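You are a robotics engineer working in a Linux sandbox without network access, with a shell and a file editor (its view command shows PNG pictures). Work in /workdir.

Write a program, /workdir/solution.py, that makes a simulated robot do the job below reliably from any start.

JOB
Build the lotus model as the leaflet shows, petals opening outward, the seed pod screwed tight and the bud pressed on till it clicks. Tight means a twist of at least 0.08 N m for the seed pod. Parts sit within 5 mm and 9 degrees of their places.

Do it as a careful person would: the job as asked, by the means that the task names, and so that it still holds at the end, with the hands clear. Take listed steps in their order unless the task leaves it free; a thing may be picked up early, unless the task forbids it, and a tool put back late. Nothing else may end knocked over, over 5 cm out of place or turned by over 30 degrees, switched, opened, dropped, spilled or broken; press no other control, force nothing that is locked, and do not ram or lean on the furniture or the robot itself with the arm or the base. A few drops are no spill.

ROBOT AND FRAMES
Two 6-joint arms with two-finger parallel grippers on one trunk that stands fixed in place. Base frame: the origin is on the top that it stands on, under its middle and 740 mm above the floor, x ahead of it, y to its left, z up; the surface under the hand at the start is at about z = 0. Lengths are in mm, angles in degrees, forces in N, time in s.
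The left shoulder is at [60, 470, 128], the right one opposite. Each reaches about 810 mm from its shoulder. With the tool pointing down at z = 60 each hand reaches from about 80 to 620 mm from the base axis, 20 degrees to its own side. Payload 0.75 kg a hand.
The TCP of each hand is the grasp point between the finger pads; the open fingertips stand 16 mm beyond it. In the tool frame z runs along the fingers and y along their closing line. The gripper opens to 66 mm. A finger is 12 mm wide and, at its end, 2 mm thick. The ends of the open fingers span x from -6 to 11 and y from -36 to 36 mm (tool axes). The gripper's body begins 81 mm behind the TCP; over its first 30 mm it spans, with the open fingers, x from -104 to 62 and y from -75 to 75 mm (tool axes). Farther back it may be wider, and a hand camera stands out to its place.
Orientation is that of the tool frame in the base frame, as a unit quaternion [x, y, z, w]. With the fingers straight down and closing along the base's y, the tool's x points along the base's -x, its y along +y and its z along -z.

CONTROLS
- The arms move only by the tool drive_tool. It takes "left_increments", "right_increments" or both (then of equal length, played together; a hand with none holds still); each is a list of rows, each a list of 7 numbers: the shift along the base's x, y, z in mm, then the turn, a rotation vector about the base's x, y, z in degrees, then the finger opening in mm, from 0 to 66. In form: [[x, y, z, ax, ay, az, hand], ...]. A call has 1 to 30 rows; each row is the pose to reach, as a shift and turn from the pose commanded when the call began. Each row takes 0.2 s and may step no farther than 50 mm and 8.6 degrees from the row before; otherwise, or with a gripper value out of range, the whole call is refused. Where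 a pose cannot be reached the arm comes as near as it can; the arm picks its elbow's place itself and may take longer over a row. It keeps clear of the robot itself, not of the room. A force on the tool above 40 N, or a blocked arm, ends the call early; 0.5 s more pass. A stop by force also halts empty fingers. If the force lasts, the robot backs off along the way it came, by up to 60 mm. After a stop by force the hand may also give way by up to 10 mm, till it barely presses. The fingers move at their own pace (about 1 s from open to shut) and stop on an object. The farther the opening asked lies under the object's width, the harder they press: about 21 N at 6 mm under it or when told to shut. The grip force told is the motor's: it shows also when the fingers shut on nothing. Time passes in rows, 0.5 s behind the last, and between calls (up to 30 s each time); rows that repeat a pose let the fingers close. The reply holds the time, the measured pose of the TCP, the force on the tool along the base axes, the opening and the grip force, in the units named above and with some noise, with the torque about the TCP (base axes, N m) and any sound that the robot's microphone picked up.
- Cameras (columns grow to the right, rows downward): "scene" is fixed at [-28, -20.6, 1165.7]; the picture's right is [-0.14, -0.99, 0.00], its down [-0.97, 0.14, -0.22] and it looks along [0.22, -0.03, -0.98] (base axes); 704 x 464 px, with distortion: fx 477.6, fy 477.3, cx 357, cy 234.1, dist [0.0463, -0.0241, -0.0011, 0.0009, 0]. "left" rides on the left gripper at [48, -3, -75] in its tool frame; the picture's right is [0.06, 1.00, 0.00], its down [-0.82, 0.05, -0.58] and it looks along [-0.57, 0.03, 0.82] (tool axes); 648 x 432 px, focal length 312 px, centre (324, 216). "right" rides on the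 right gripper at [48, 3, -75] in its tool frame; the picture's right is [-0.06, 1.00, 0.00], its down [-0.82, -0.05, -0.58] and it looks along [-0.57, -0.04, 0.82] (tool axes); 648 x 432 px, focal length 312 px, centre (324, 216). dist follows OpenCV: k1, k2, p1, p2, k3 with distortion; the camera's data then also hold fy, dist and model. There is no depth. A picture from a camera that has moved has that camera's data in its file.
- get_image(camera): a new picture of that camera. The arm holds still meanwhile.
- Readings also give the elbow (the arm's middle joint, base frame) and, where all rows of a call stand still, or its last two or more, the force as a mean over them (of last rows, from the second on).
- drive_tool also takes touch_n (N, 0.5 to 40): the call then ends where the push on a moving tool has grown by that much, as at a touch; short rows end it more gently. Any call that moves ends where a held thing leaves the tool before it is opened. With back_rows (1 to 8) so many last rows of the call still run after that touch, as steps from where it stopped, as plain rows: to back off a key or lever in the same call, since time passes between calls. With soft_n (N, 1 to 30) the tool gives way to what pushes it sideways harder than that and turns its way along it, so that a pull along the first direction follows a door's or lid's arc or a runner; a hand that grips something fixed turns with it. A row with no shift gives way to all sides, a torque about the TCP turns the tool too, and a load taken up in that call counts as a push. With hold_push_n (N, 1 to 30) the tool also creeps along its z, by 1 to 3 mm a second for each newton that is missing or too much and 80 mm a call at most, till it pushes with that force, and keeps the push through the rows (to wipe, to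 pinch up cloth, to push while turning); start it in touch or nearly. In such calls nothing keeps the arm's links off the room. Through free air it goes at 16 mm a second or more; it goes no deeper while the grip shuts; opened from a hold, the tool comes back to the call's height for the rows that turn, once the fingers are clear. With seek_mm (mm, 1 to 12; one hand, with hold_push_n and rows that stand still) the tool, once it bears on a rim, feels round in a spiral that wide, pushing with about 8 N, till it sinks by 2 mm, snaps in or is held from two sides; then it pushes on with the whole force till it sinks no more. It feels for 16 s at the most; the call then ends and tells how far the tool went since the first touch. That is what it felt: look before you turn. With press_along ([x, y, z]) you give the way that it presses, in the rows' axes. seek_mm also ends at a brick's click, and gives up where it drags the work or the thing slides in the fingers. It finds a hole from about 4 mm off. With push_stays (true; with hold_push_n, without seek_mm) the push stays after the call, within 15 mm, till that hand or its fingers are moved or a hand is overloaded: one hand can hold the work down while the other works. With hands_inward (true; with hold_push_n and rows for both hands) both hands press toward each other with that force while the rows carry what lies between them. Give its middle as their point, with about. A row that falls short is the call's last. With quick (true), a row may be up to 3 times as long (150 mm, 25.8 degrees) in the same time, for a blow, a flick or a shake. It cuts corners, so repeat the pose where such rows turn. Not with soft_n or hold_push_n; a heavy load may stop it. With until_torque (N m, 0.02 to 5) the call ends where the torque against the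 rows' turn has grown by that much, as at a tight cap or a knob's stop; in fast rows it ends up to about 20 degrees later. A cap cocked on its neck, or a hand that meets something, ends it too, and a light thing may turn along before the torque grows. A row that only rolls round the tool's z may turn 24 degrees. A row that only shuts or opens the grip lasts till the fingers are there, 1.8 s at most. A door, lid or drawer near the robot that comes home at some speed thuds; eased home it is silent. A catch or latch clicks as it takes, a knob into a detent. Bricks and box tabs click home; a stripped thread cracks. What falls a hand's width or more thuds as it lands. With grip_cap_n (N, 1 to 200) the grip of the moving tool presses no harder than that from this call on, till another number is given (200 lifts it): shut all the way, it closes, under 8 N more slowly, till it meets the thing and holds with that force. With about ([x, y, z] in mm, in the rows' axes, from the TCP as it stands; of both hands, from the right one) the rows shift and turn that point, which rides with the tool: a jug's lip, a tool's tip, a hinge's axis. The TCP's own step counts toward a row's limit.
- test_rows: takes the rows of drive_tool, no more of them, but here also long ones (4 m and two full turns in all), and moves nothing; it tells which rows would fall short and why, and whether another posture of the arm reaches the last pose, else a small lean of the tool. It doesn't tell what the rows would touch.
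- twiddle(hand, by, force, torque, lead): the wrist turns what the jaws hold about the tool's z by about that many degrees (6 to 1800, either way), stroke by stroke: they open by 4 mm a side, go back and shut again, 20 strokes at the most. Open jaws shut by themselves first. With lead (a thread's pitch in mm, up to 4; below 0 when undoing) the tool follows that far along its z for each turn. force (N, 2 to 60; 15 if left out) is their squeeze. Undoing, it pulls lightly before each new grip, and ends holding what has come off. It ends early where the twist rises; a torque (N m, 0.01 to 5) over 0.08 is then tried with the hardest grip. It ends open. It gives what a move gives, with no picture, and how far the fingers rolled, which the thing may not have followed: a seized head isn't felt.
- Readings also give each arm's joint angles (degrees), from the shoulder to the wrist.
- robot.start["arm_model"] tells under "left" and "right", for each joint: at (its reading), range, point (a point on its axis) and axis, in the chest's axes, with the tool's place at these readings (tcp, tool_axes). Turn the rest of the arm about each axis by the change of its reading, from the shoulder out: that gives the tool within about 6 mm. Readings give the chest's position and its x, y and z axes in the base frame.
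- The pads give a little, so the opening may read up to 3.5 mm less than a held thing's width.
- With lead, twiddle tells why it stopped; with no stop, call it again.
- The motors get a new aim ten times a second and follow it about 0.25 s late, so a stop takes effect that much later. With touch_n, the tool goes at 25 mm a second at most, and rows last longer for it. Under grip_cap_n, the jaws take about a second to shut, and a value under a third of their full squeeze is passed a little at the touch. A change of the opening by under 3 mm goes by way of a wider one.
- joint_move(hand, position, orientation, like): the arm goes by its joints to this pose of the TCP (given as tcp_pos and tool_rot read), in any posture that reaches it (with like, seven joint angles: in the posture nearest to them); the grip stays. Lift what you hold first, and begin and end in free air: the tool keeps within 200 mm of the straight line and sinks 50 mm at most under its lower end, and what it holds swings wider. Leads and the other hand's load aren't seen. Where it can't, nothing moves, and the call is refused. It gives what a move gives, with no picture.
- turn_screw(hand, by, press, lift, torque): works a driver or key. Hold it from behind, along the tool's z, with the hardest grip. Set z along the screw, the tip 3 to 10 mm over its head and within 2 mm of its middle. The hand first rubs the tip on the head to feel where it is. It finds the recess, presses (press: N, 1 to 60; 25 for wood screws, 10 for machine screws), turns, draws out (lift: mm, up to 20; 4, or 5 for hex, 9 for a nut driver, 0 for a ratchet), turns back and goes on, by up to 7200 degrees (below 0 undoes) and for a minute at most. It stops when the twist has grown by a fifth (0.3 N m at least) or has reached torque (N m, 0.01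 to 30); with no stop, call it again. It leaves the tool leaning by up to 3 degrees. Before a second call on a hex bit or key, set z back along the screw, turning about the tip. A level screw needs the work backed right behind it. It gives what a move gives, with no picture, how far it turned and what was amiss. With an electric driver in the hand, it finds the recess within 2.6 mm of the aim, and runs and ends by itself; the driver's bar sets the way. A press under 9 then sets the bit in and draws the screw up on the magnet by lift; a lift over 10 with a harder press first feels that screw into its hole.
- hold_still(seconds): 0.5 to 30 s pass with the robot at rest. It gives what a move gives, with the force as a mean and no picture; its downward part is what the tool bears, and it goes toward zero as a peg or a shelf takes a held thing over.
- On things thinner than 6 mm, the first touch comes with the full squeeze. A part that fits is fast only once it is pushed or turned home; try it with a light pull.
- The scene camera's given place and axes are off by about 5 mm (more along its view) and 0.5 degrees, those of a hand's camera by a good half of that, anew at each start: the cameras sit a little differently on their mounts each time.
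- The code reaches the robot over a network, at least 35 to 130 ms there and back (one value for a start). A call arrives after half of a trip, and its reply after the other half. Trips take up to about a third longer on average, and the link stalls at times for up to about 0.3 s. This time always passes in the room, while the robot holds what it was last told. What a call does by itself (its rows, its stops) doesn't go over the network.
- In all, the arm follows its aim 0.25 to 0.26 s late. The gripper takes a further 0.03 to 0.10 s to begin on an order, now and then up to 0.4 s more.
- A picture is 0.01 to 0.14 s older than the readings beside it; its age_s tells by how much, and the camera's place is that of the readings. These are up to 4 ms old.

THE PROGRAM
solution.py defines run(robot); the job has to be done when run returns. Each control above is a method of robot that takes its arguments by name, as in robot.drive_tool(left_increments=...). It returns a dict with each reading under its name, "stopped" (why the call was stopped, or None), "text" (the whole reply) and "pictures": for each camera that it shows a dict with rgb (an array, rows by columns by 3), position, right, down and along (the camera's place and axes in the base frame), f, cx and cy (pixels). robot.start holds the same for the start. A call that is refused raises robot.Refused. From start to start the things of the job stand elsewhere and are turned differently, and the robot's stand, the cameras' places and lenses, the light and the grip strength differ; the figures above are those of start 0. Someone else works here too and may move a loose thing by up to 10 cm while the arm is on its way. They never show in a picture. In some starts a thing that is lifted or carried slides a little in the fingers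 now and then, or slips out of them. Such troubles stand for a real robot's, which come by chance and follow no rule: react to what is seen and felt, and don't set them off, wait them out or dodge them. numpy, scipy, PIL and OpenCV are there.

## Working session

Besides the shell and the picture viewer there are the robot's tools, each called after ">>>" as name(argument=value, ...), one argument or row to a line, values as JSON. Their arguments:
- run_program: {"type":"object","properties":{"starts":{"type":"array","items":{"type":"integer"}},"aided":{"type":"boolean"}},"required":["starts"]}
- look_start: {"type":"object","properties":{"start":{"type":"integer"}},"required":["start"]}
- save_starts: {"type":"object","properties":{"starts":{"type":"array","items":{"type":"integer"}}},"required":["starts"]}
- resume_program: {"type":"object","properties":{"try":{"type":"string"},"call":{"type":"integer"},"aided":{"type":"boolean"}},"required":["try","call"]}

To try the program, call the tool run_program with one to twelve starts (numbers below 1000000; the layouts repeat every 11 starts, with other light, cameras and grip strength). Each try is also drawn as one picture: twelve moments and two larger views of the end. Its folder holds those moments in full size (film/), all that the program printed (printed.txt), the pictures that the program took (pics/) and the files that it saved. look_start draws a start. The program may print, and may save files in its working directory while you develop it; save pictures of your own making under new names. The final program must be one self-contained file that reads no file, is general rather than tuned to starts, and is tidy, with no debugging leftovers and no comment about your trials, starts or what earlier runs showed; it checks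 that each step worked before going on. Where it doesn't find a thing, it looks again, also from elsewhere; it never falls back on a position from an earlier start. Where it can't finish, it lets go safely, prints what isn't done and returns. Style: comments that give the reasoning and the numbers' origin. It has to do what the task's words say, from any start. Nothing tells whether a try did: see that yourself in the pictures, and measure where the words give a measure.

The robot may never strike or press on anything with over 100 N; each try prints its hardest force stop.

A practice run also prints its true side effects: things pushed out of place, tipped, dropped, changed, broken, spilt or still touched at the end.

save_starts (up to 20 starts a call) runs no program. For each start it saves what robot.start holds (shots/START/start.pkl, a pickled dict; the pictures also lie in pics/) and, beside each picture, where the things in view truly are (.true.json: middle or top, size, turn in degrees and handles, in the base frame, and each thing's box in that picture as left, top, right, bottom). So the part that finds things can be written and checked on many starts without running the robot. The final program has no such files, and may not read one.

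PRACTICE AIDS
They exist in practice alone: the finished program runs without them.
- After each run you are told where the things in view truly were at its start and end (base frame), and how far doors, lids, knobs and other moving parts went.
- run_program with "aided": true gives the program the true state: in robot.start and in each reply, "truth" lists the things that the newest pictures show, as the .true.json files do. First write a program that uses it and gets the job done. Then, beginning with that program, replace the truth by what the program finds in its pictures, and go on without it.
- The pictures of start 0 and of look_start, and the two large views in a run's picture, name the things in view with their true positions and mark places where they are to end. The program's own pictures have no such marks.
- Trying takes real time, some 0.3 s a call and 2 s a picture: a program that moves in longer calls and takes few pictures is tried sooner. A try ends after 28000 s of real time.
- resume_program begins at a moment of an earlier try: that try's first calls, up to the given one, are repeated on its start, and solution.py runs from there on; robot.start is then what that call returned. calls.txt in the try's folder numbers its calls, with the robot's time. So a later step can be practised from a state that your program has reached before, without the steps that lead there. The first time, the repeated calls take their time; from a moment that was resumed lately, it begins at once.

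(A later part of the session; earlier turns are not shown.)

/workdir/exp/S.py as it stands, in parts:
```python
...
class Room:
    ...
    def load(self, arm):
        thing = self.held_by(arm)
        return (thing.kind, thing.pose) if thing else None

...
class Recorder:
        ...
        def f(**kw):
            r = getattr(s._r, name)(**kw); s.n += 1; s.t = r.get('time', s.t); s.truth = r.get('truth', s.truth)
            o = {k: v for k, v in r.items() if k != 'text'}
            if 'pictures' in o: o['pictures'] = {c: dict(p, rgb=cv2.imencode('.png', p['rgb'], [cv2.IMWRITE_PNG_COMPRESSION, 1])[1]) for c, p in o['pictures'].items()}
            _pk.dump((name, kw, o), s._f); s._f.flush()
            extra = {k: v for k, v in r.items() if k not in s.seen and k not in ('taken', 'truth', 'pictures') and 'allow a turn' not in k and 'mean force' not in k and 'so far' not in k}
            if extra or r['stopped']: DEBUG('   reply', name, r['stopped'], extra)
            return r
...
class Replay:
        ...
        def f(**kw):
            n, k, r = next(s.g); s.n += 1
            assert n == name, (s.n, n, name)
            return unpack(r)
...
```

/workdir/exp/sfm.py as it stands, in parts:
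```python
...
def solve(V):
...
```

View /workdir/v/end_a.png

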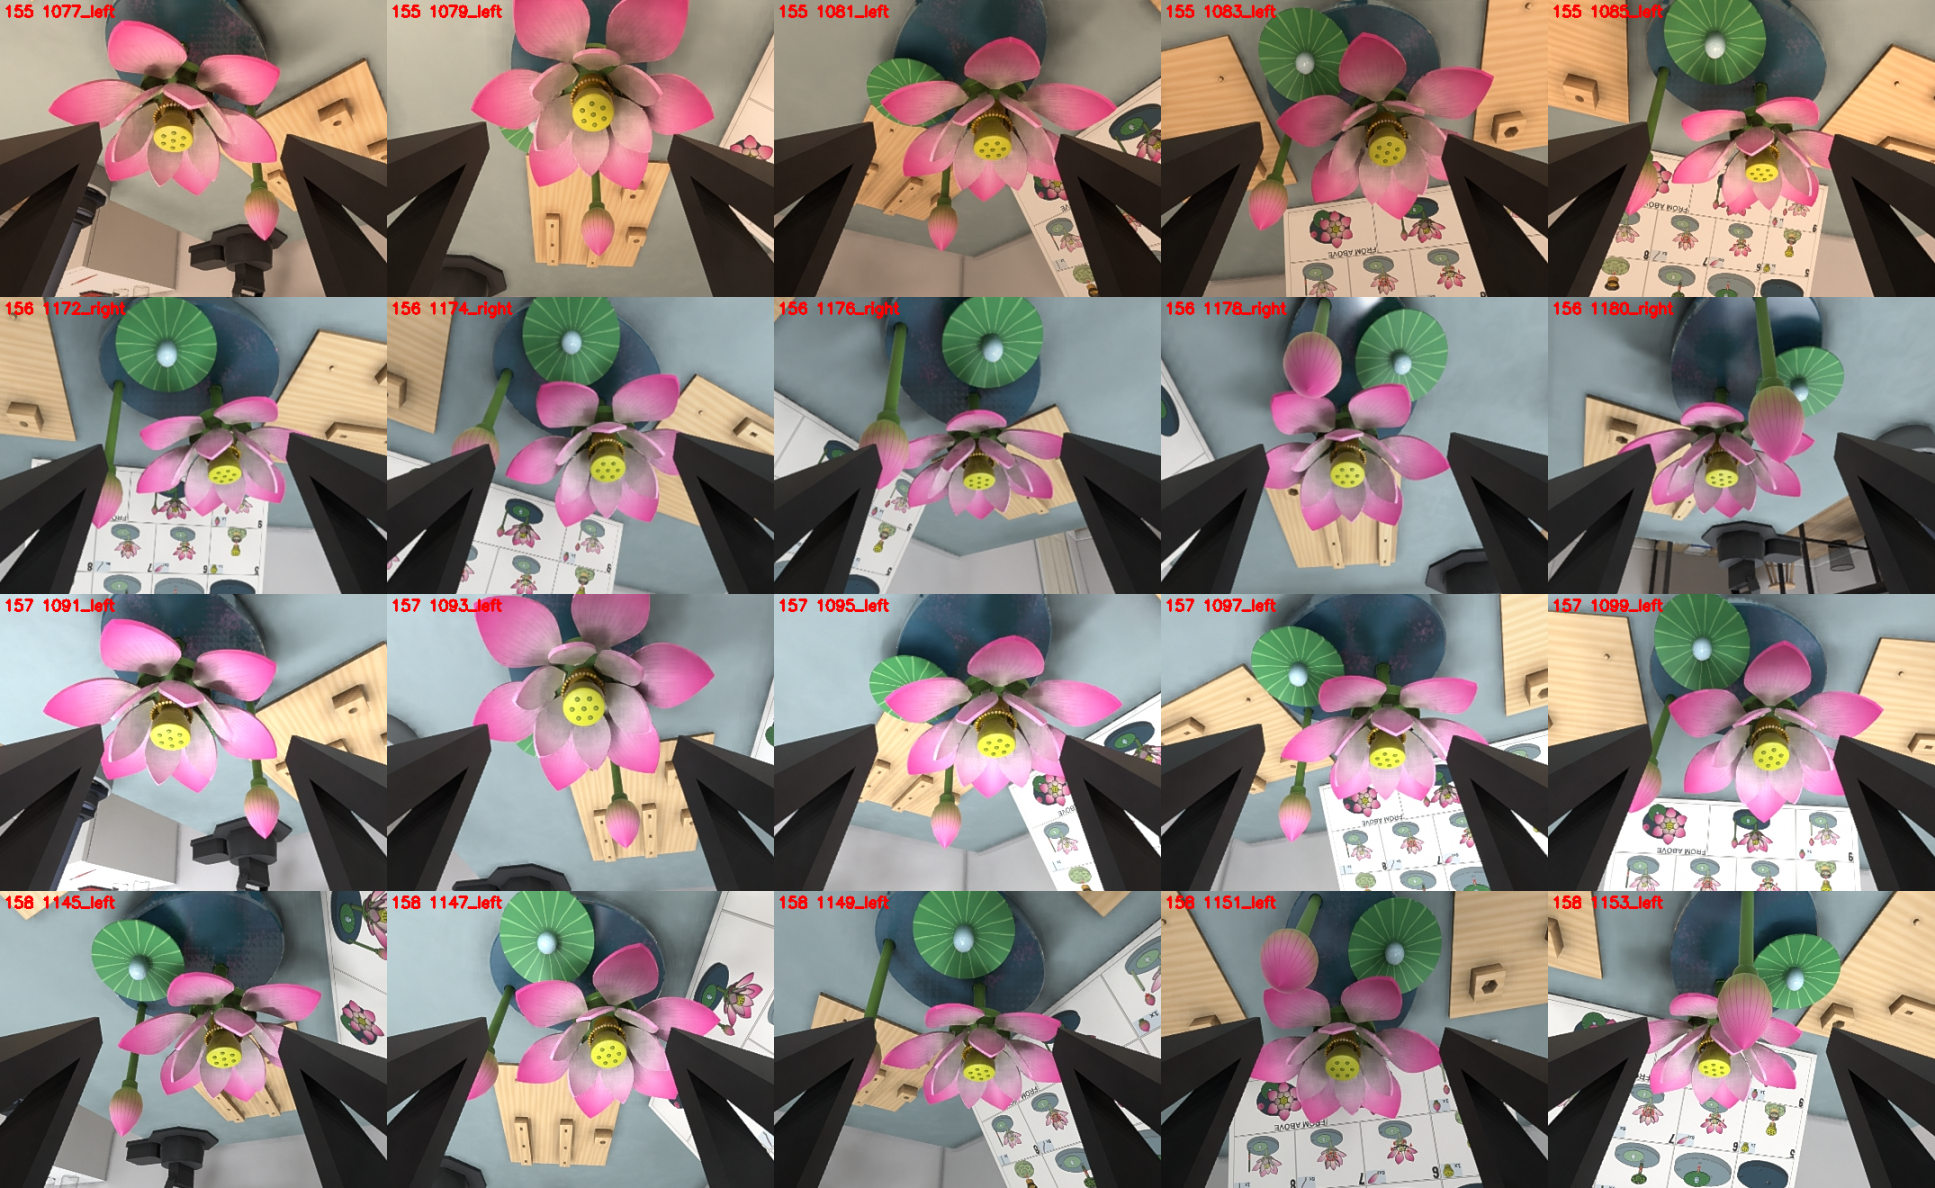

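View /workdir/v/end_b.png

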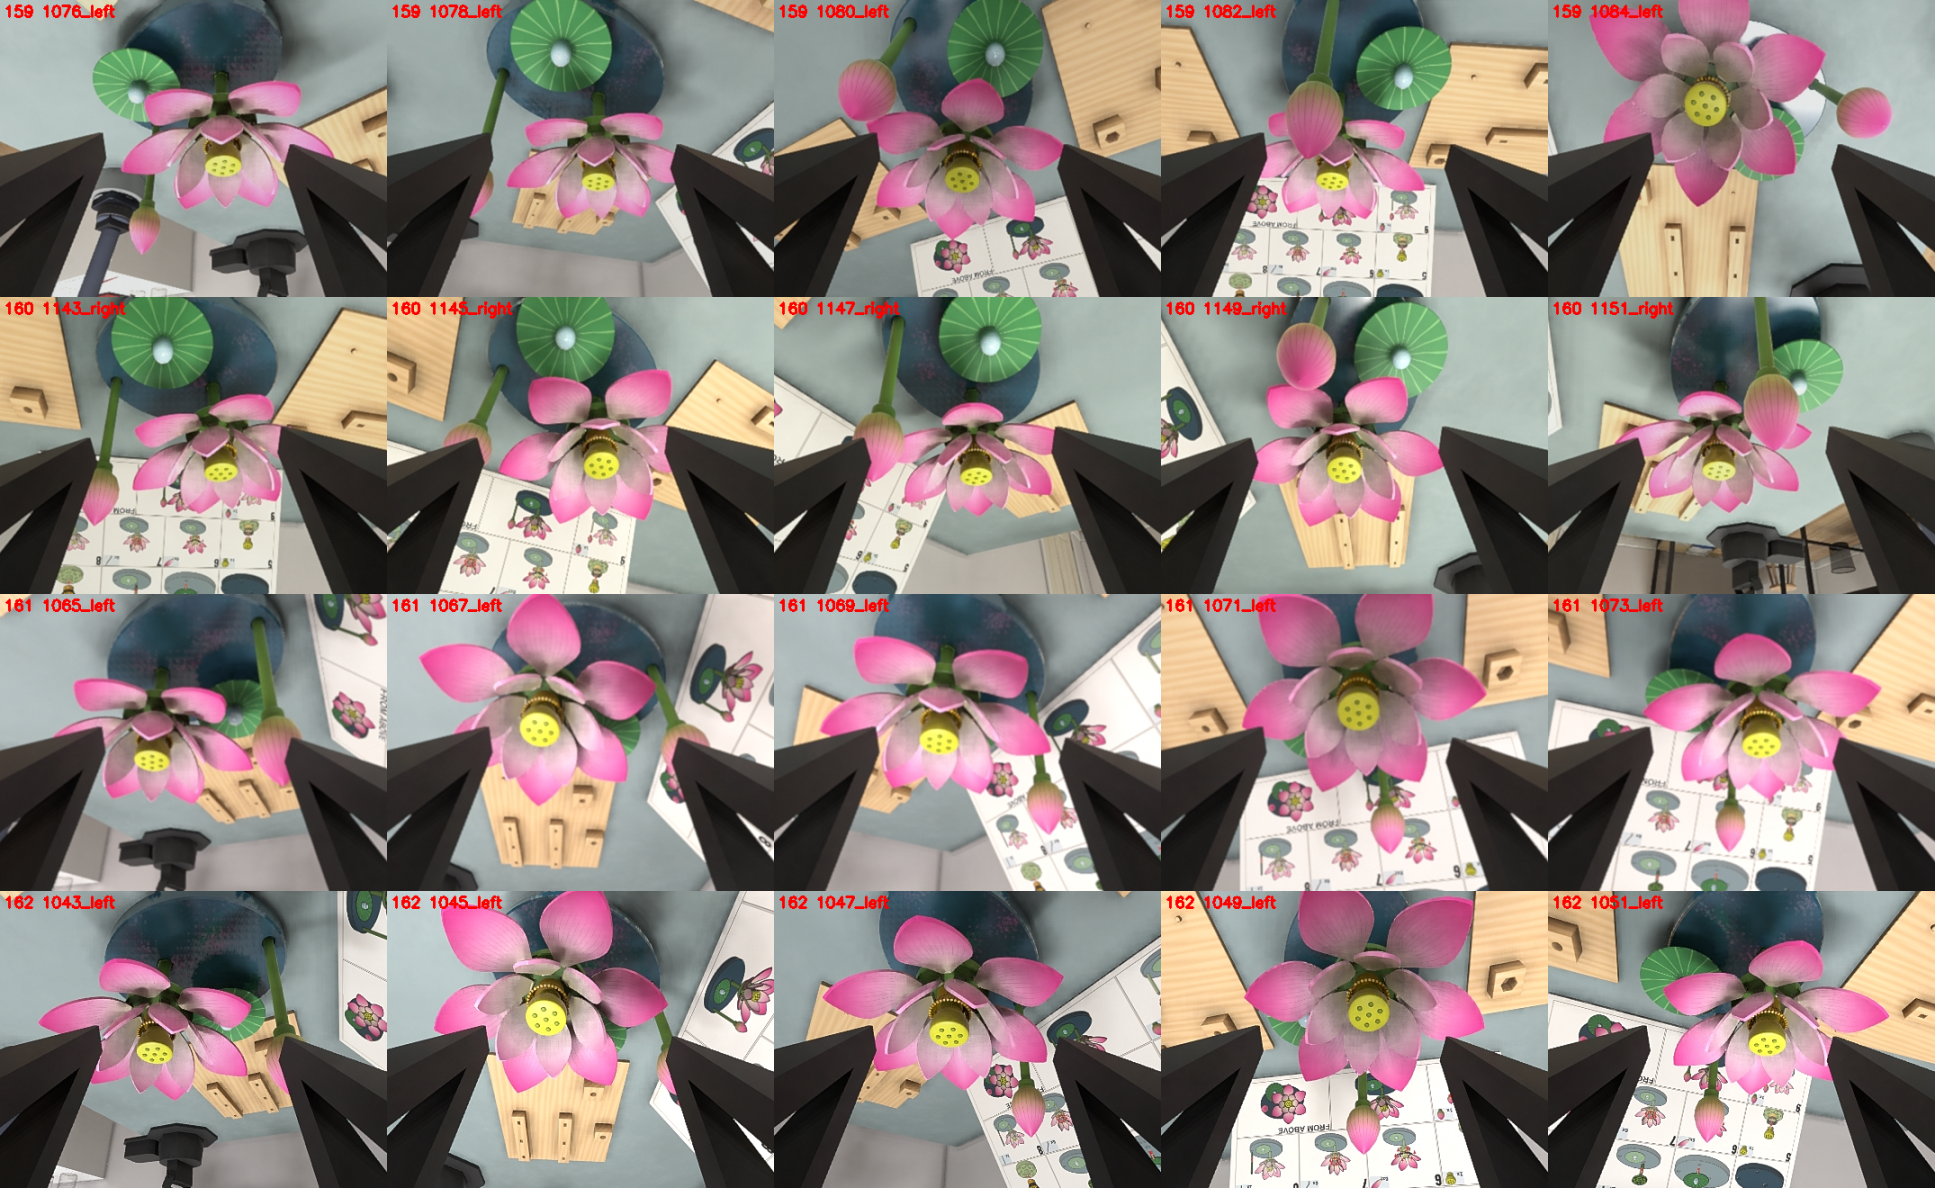

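View /workdir/v/end_c.png

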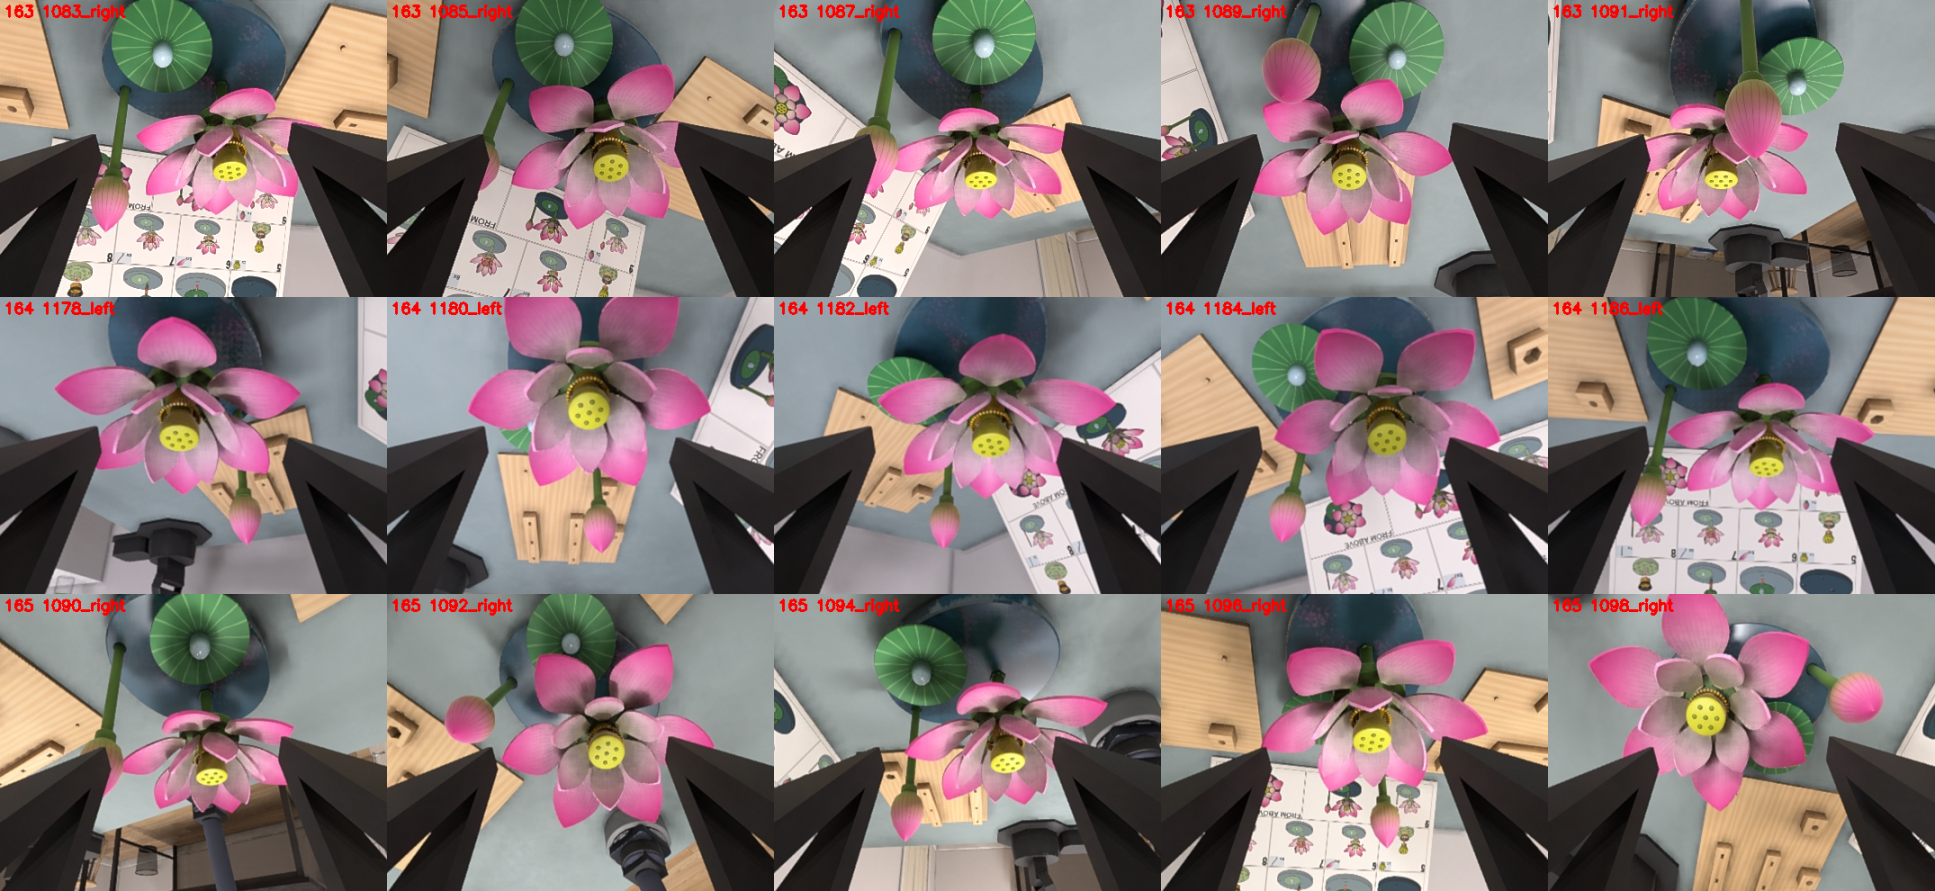

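```bash
cd /workdir; export OMP_NUM_THREADS=1; cat > exp/searches.py <<'EOF'
import glob, os, json, cv2, numpy as np
tiles=[]
for s in range(155,166):
    d='/workdir/runs/030_start%d/pics'%s
    fs=[f for f in sorted(glob.glob(d+'/*.json'), key=lambda f:int(os.path.basename(f).split('_')[0])) if 'scene' not in f][36:]
    P=[json.load(open(f)) for f in fs]; cam=[f.split('_')[-1] for f in fs]
    eye=np.array([p['position'] for p in P]); ax=np.array([p['along'] for p in P])
    i=0; out=[]
    while i<len(fs):
        j=i
        while j+1<len(fs) and cam[j+1]==cam[i] and eye[j+1][2]>185: j+=1
        run=[k for k in range(i,j+1) if eye[k][2]>185]
        if len(run)>=4:
            k=run[-5:] if len(run)<8 else run[1:5]
            A=np.eye(3)-ax[k][:,:,None]*ax[k][:,None,:]
            c=np.linalg.solve(A.sum(0),np.einsum('nij,nj->i',A,eye[k]))
            out.append((os.path.basename(fs[run[0]])[:-5],len(run),c.round().astype(int).tolist(),run[0]))
        i=j+1
    print(s,[o[:3] for o in out[:-1]])
    json.dump([[fs[k][:-5]+'.png' for k in range(o[3]-3,o[3]+3)] for o in out[:-1] if o[2][2]<25 or o[1]>6],open('/tmp/s%d.json'%s,'w'))
EOF
python3 exp/searches.py
```

```text
155 [('558_left', 5, [315, 55, 181]), ('708_left', 5, [315, 56, 183]), ('1018_right', 4, [171, -123, 346])]
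156 [('371_right', 5, [313, -34, 180]), ('652_right', 6, [313, -36, 180]), ('806_right', 6, [314, -35, 180]), ('881_right', 5, [202, -465, 108]), ('981_right', 5, [399, -358, 106]), ('1025_right', 5, [175, -287, 118]), ('1105_right', 8, [313, -35, 182])]
157 [('575_left', 5, [295, 54, 182]), ('711_left', 5, [294, 53, 182]), ('958_left', 5, [296, 54, 182]), ('1026_right', 4, [95, -172, 378])]
158 [('202_left', 5, [204, 28, 113]), ('641_left', 5, [480, 319, 104]), ('1090_right', 5, [361, -24, 106])]
159 [('424_left', 6, [286, 105, 183]), ('941_right', 5, [225, -345, 109])]
160 [('455_right', 5, [329, -52, 176]), ('515_right', 5, [331, -53, 179]), ('686_right', 6, [330, -54, 176]), ('744_right', 6, [328, -53, 177]), ('804_right', 6, [328, -54, 177]), ('943_right', 6, [329, -55, 178])]
161 [('730_left', 5, [399, 70, 178])]
162 [('442_left', 6, [381, 52, 179]), ('523_left', 5, [379, 48, 180])]
163 [('496_right', 5, [339, -26, 182]), ('676_right', 5, [323, -162, 111]), ('825_right', 6, [338, -26, 183])]
164 [('413_left', 6, [364, -9, 179]), ('601_right', 6, [373, -5, 181]), ('945_right', 5, [158, -149, 111])]
165 [('369_right', 5, [205, -117, 196]), ('571_right', 5, [206, -118, 196]), ('646_right', 6, [207, -118, 196])]
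```

```bash
cd /workdir; export OMP_NUM_THREADS=1; cat > exp/searches2.py <<'EOF'
import glob, os, cv2, numpy as np
ev=[(156,881),(156,981),(156,1025),(158,202),(158,641),(158,1090),(159,941),(163,676),(164,945)]
rows=[]
for s,n in ev:
    d='/workdir/runs/030_start%d/pics'%s
    fs=[f for f in sorted(glob.glob(d+'/*.png'), key=lambda f:int(os.path.basename(f).split('_')[0])) if 'scene' not in f]
    i=[int(os.path.basename(f).split('_')[0]) for f in fs].index(n)
    row=[]
    for f in fs[i-3:i+2]:
        im=cv2.imread(f)[20:340,110:540].copy()
        cv2.putText(im,'%d %s'%(s,os.path.basename(f)[:-4]),(4,18),0,0.55,(0,0,255),2)
        row.append(cv2.resize(im,None,fx=0.85,fy=0.85,interpolation=cv2.INTER_AREA))
    rows.append(np.hstack(row))
cv2.imwrite('/workdir/v/ev_a.png',np.vstack(rows[:5])); cv2.imwrite('/workdir/v/ev_b.png',np.vstack(rows[5:]))
EOF
python3 exp/searches2.py
```

```text
(no output)
```

View /workdir/v/ev_a.png

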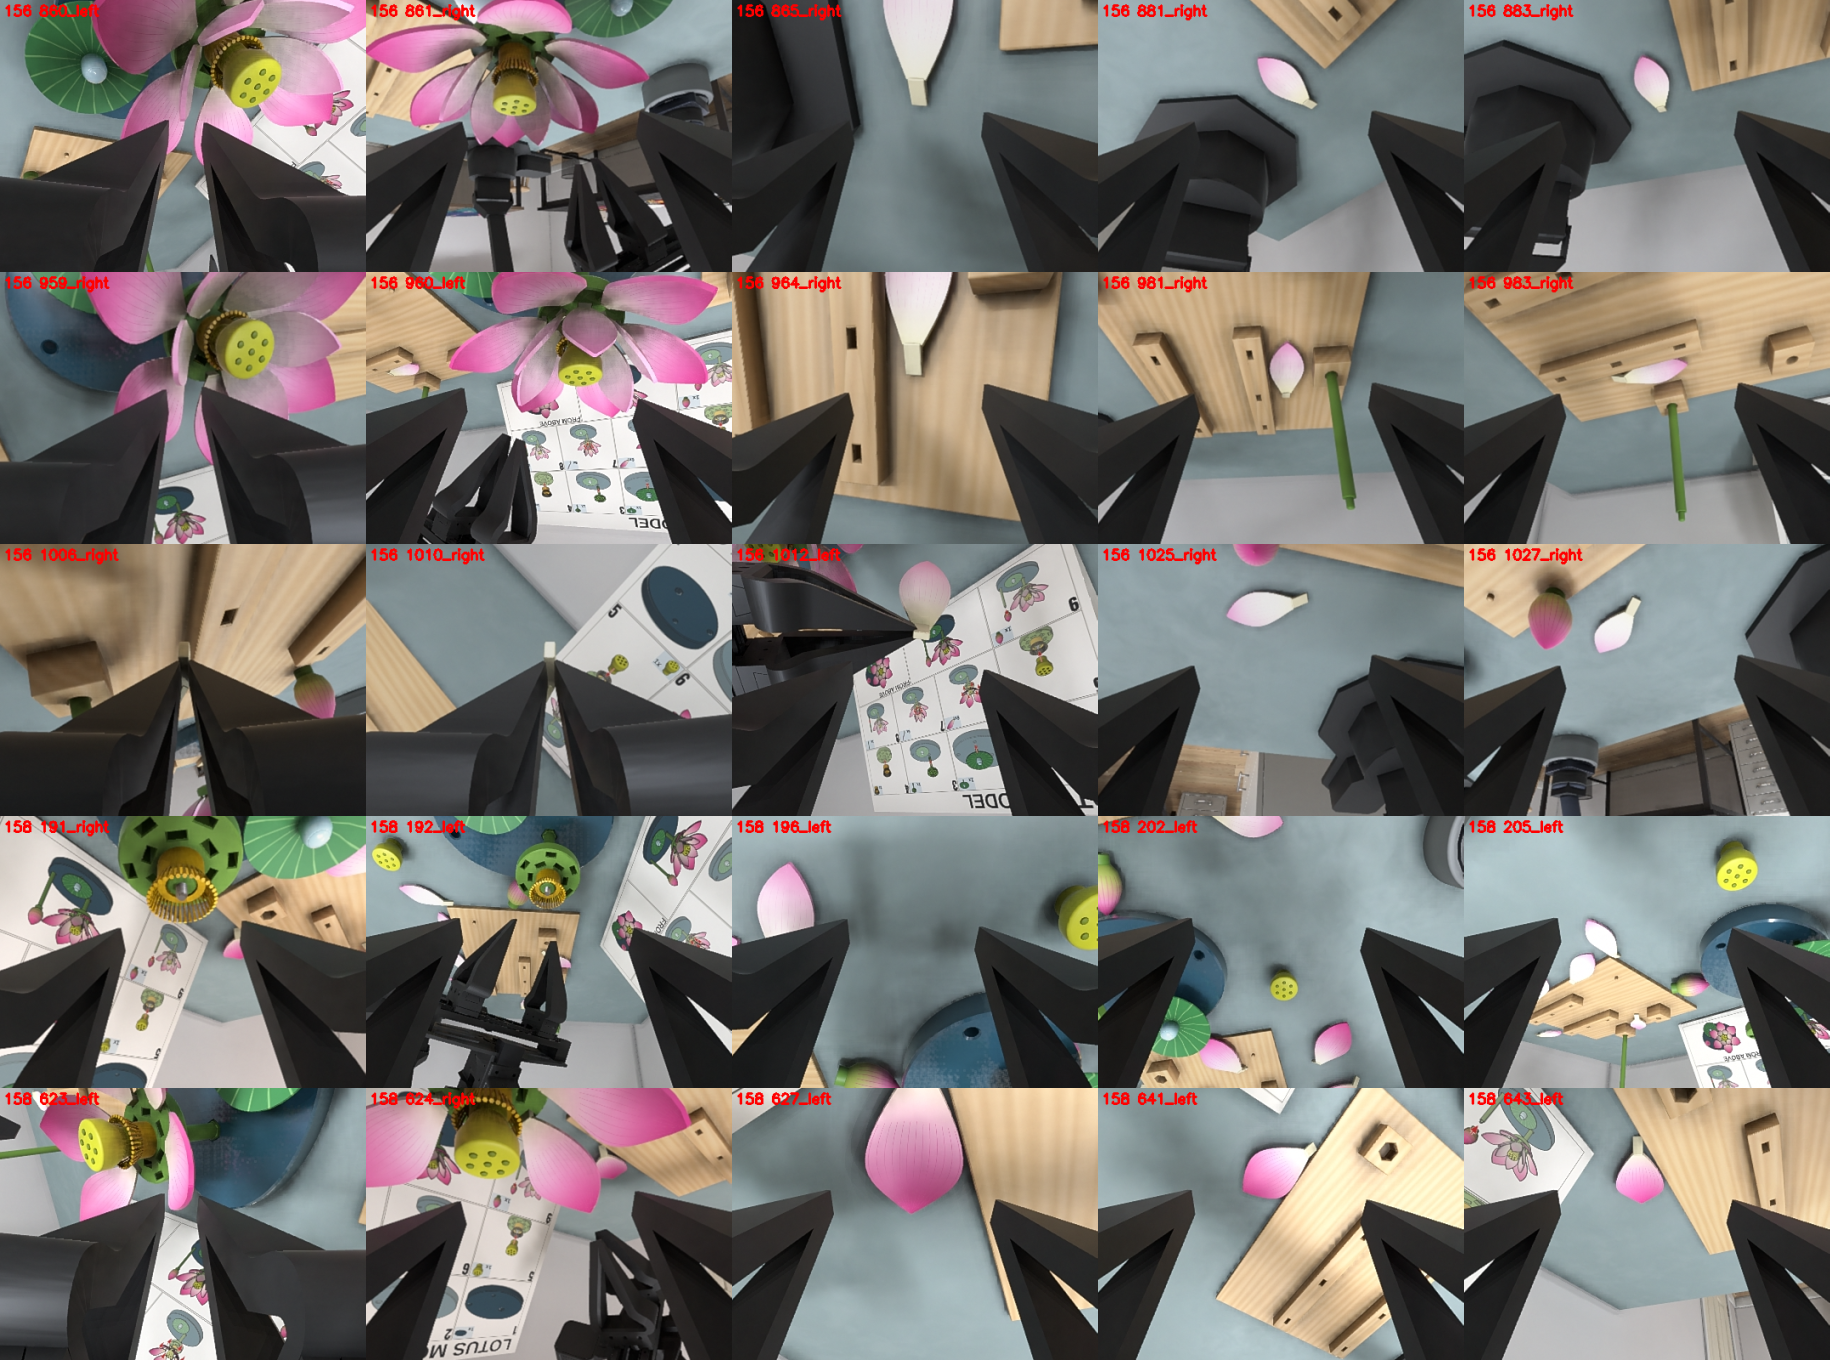

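View /workdir/v/ev_b.png

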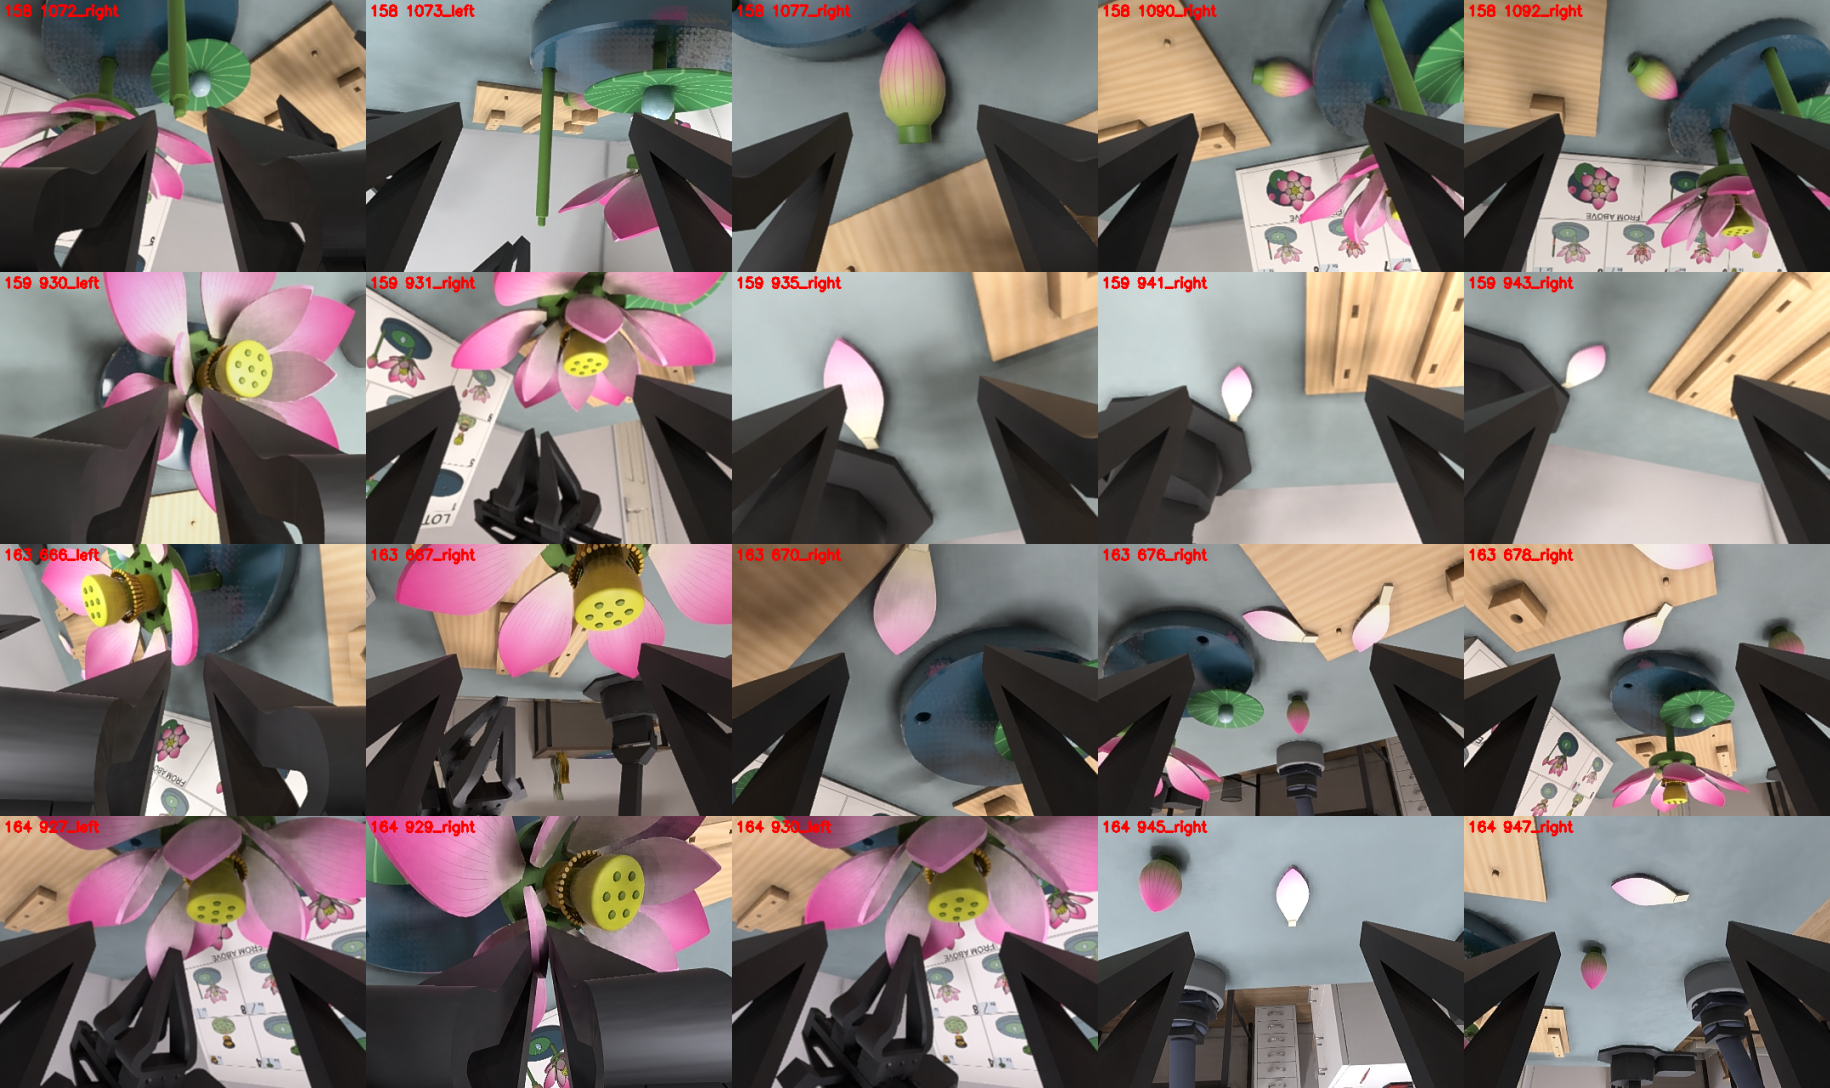

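```bash
cd /workdir; grep -n -B7 -A9 "TROUBLE a move was cut" runs/029_start145/log.txt | cut -c1-190; grep -n "thud" runs/029_start*/log.txt | cut -c1-200; python3 exp/lint.py; cmp solution.py runs/030_start165/solution.py && echo "final = tried"
```

```text
138- 334   608 plan left [483. 100.   5.] across 0.55 0 1 0 1 5 cost=14.17 brushed=0
139- 337   618   sight large [np.float64(0.91)] moved=[-0.7  0.4 -0.6  1.   1.3 -0.1]
140- 340   623   at grasp 0.7 [-0.9  -0.61  0.01  0.   -0.22 -0.01]
141- 342   625   gripped across 0.55 0 1 0 1 5 opening=48.2 width=50.2
142- 344   627   sight large [np.float64(0.9)] moved=[-0.2  0.9 -0.9 -7.7  1.   0.8]
143- 344   627 next left fit=inf relay=6.88 grasp=flat -1 15 at=[220. 200. 240.]
144- 346   632    reply drive_tool stopped in row 6 (left hand): the held thing left the tool; the commanded pose is now the measured one {'heard': 'thud', 'stopped in row 6 (left hand)': 't
145: 346   632 TROUBLE a move was cut short (stopped in row 6 (left hand): the held thing left the tool; the commanded pose is now the measured one) where=drive:427 < travel:1535 < hand_over
146- 360   655   tray left tray 0.67 831 [ 0.6 -0.2  0.2  0.1  0.   0.1]
147- 360   655   tray right tray 0.77 74 [ 0.2 -1.5  0.1 -0.  -0.   0.1]
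148- 360   655 found; missing []
149- 360   655 plan left [283. 178.  14.] rim 0.70 1 -1 -30 0 cost=12.74 brushed=0
150- 363   663   sight large [np.float64(0.75)] moved=[ 0.   0.3  0.1 -0.4  1.1 -1.2]
151- 365   666   at grasp 0.74 [ 0.36  0.75  0.77  0.09 -0.19  0.01]
152- 367   668   gripped rim 0.70 1 -1 -30 0 opening=1.8 width=3
153- 369   670   sight large [np.float64(0.65), np.float64(0.66), np.float64(0.63), np.float64(0.62), np.float64(0.6), np.float64(0.33), np.float64(0.24), np.float64(0.46), np.float64(0.18),
154- 369   670 next left fit=inf relay=7.26 grasp=flat -1 30 at=[220. 100. 240.]
155- 370   674    reply drive_tool stopped in row 11 (left hand): the held thing left the tool; the commanded pose is now the measured one {'stopped in row 11 (left hand)': 'the held thing l
156: 370   674 TROUBLE a move was cut short (stopped in row 11 (left hand): the held thing left the tool; the commanded pose is now the measured one) where=drive:427 < travel:1535 < hand_ove
157- 384   696   tray left tray 0.6 443 [ 0.4  0.1 -0.2  0.  -0.   0. ]
158- 384   696   tray right tray 0.75 76 [ 0.1 -1.6  0.1 -0.   0.   0.1]
159- 384   696 found; missing []
160- 384   696 plan left [280. 170.  26.] end 0 0 cost=8.14 brushed=0
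161- 386   701   sight large [np.float64(0.72), np.float64(0.71)] moved=[ 0.7 -0.8 -0.8 -0.7 -0.3  0.1]
162- 388   704   at grasp 0.32 [-0.44 -0.06  0.15  0.12  0.23  0.05]
163- 390   706   gripped end 0 0 opening=3.0 width=3.4
164- 392   708   sight large [np.float64(0.92)] moved=[ 0.1  0.  -0.2 -0.5  1.1 -0.2]
165- 392   708 next left fit=inf relay=6.51 grasp=flat -1 0 at=[ 220. -100.  150.]
runs/029_start145/log.txt:144: 346   632    reply drive_tool stopped in row 6 (left hand): the held thing left the tool; the commanded pose is now the measured one {'heard': 'thud', 'stopped in row 6 
unused global run
undefined []
words {'runs', 'run'}
final = tried
```

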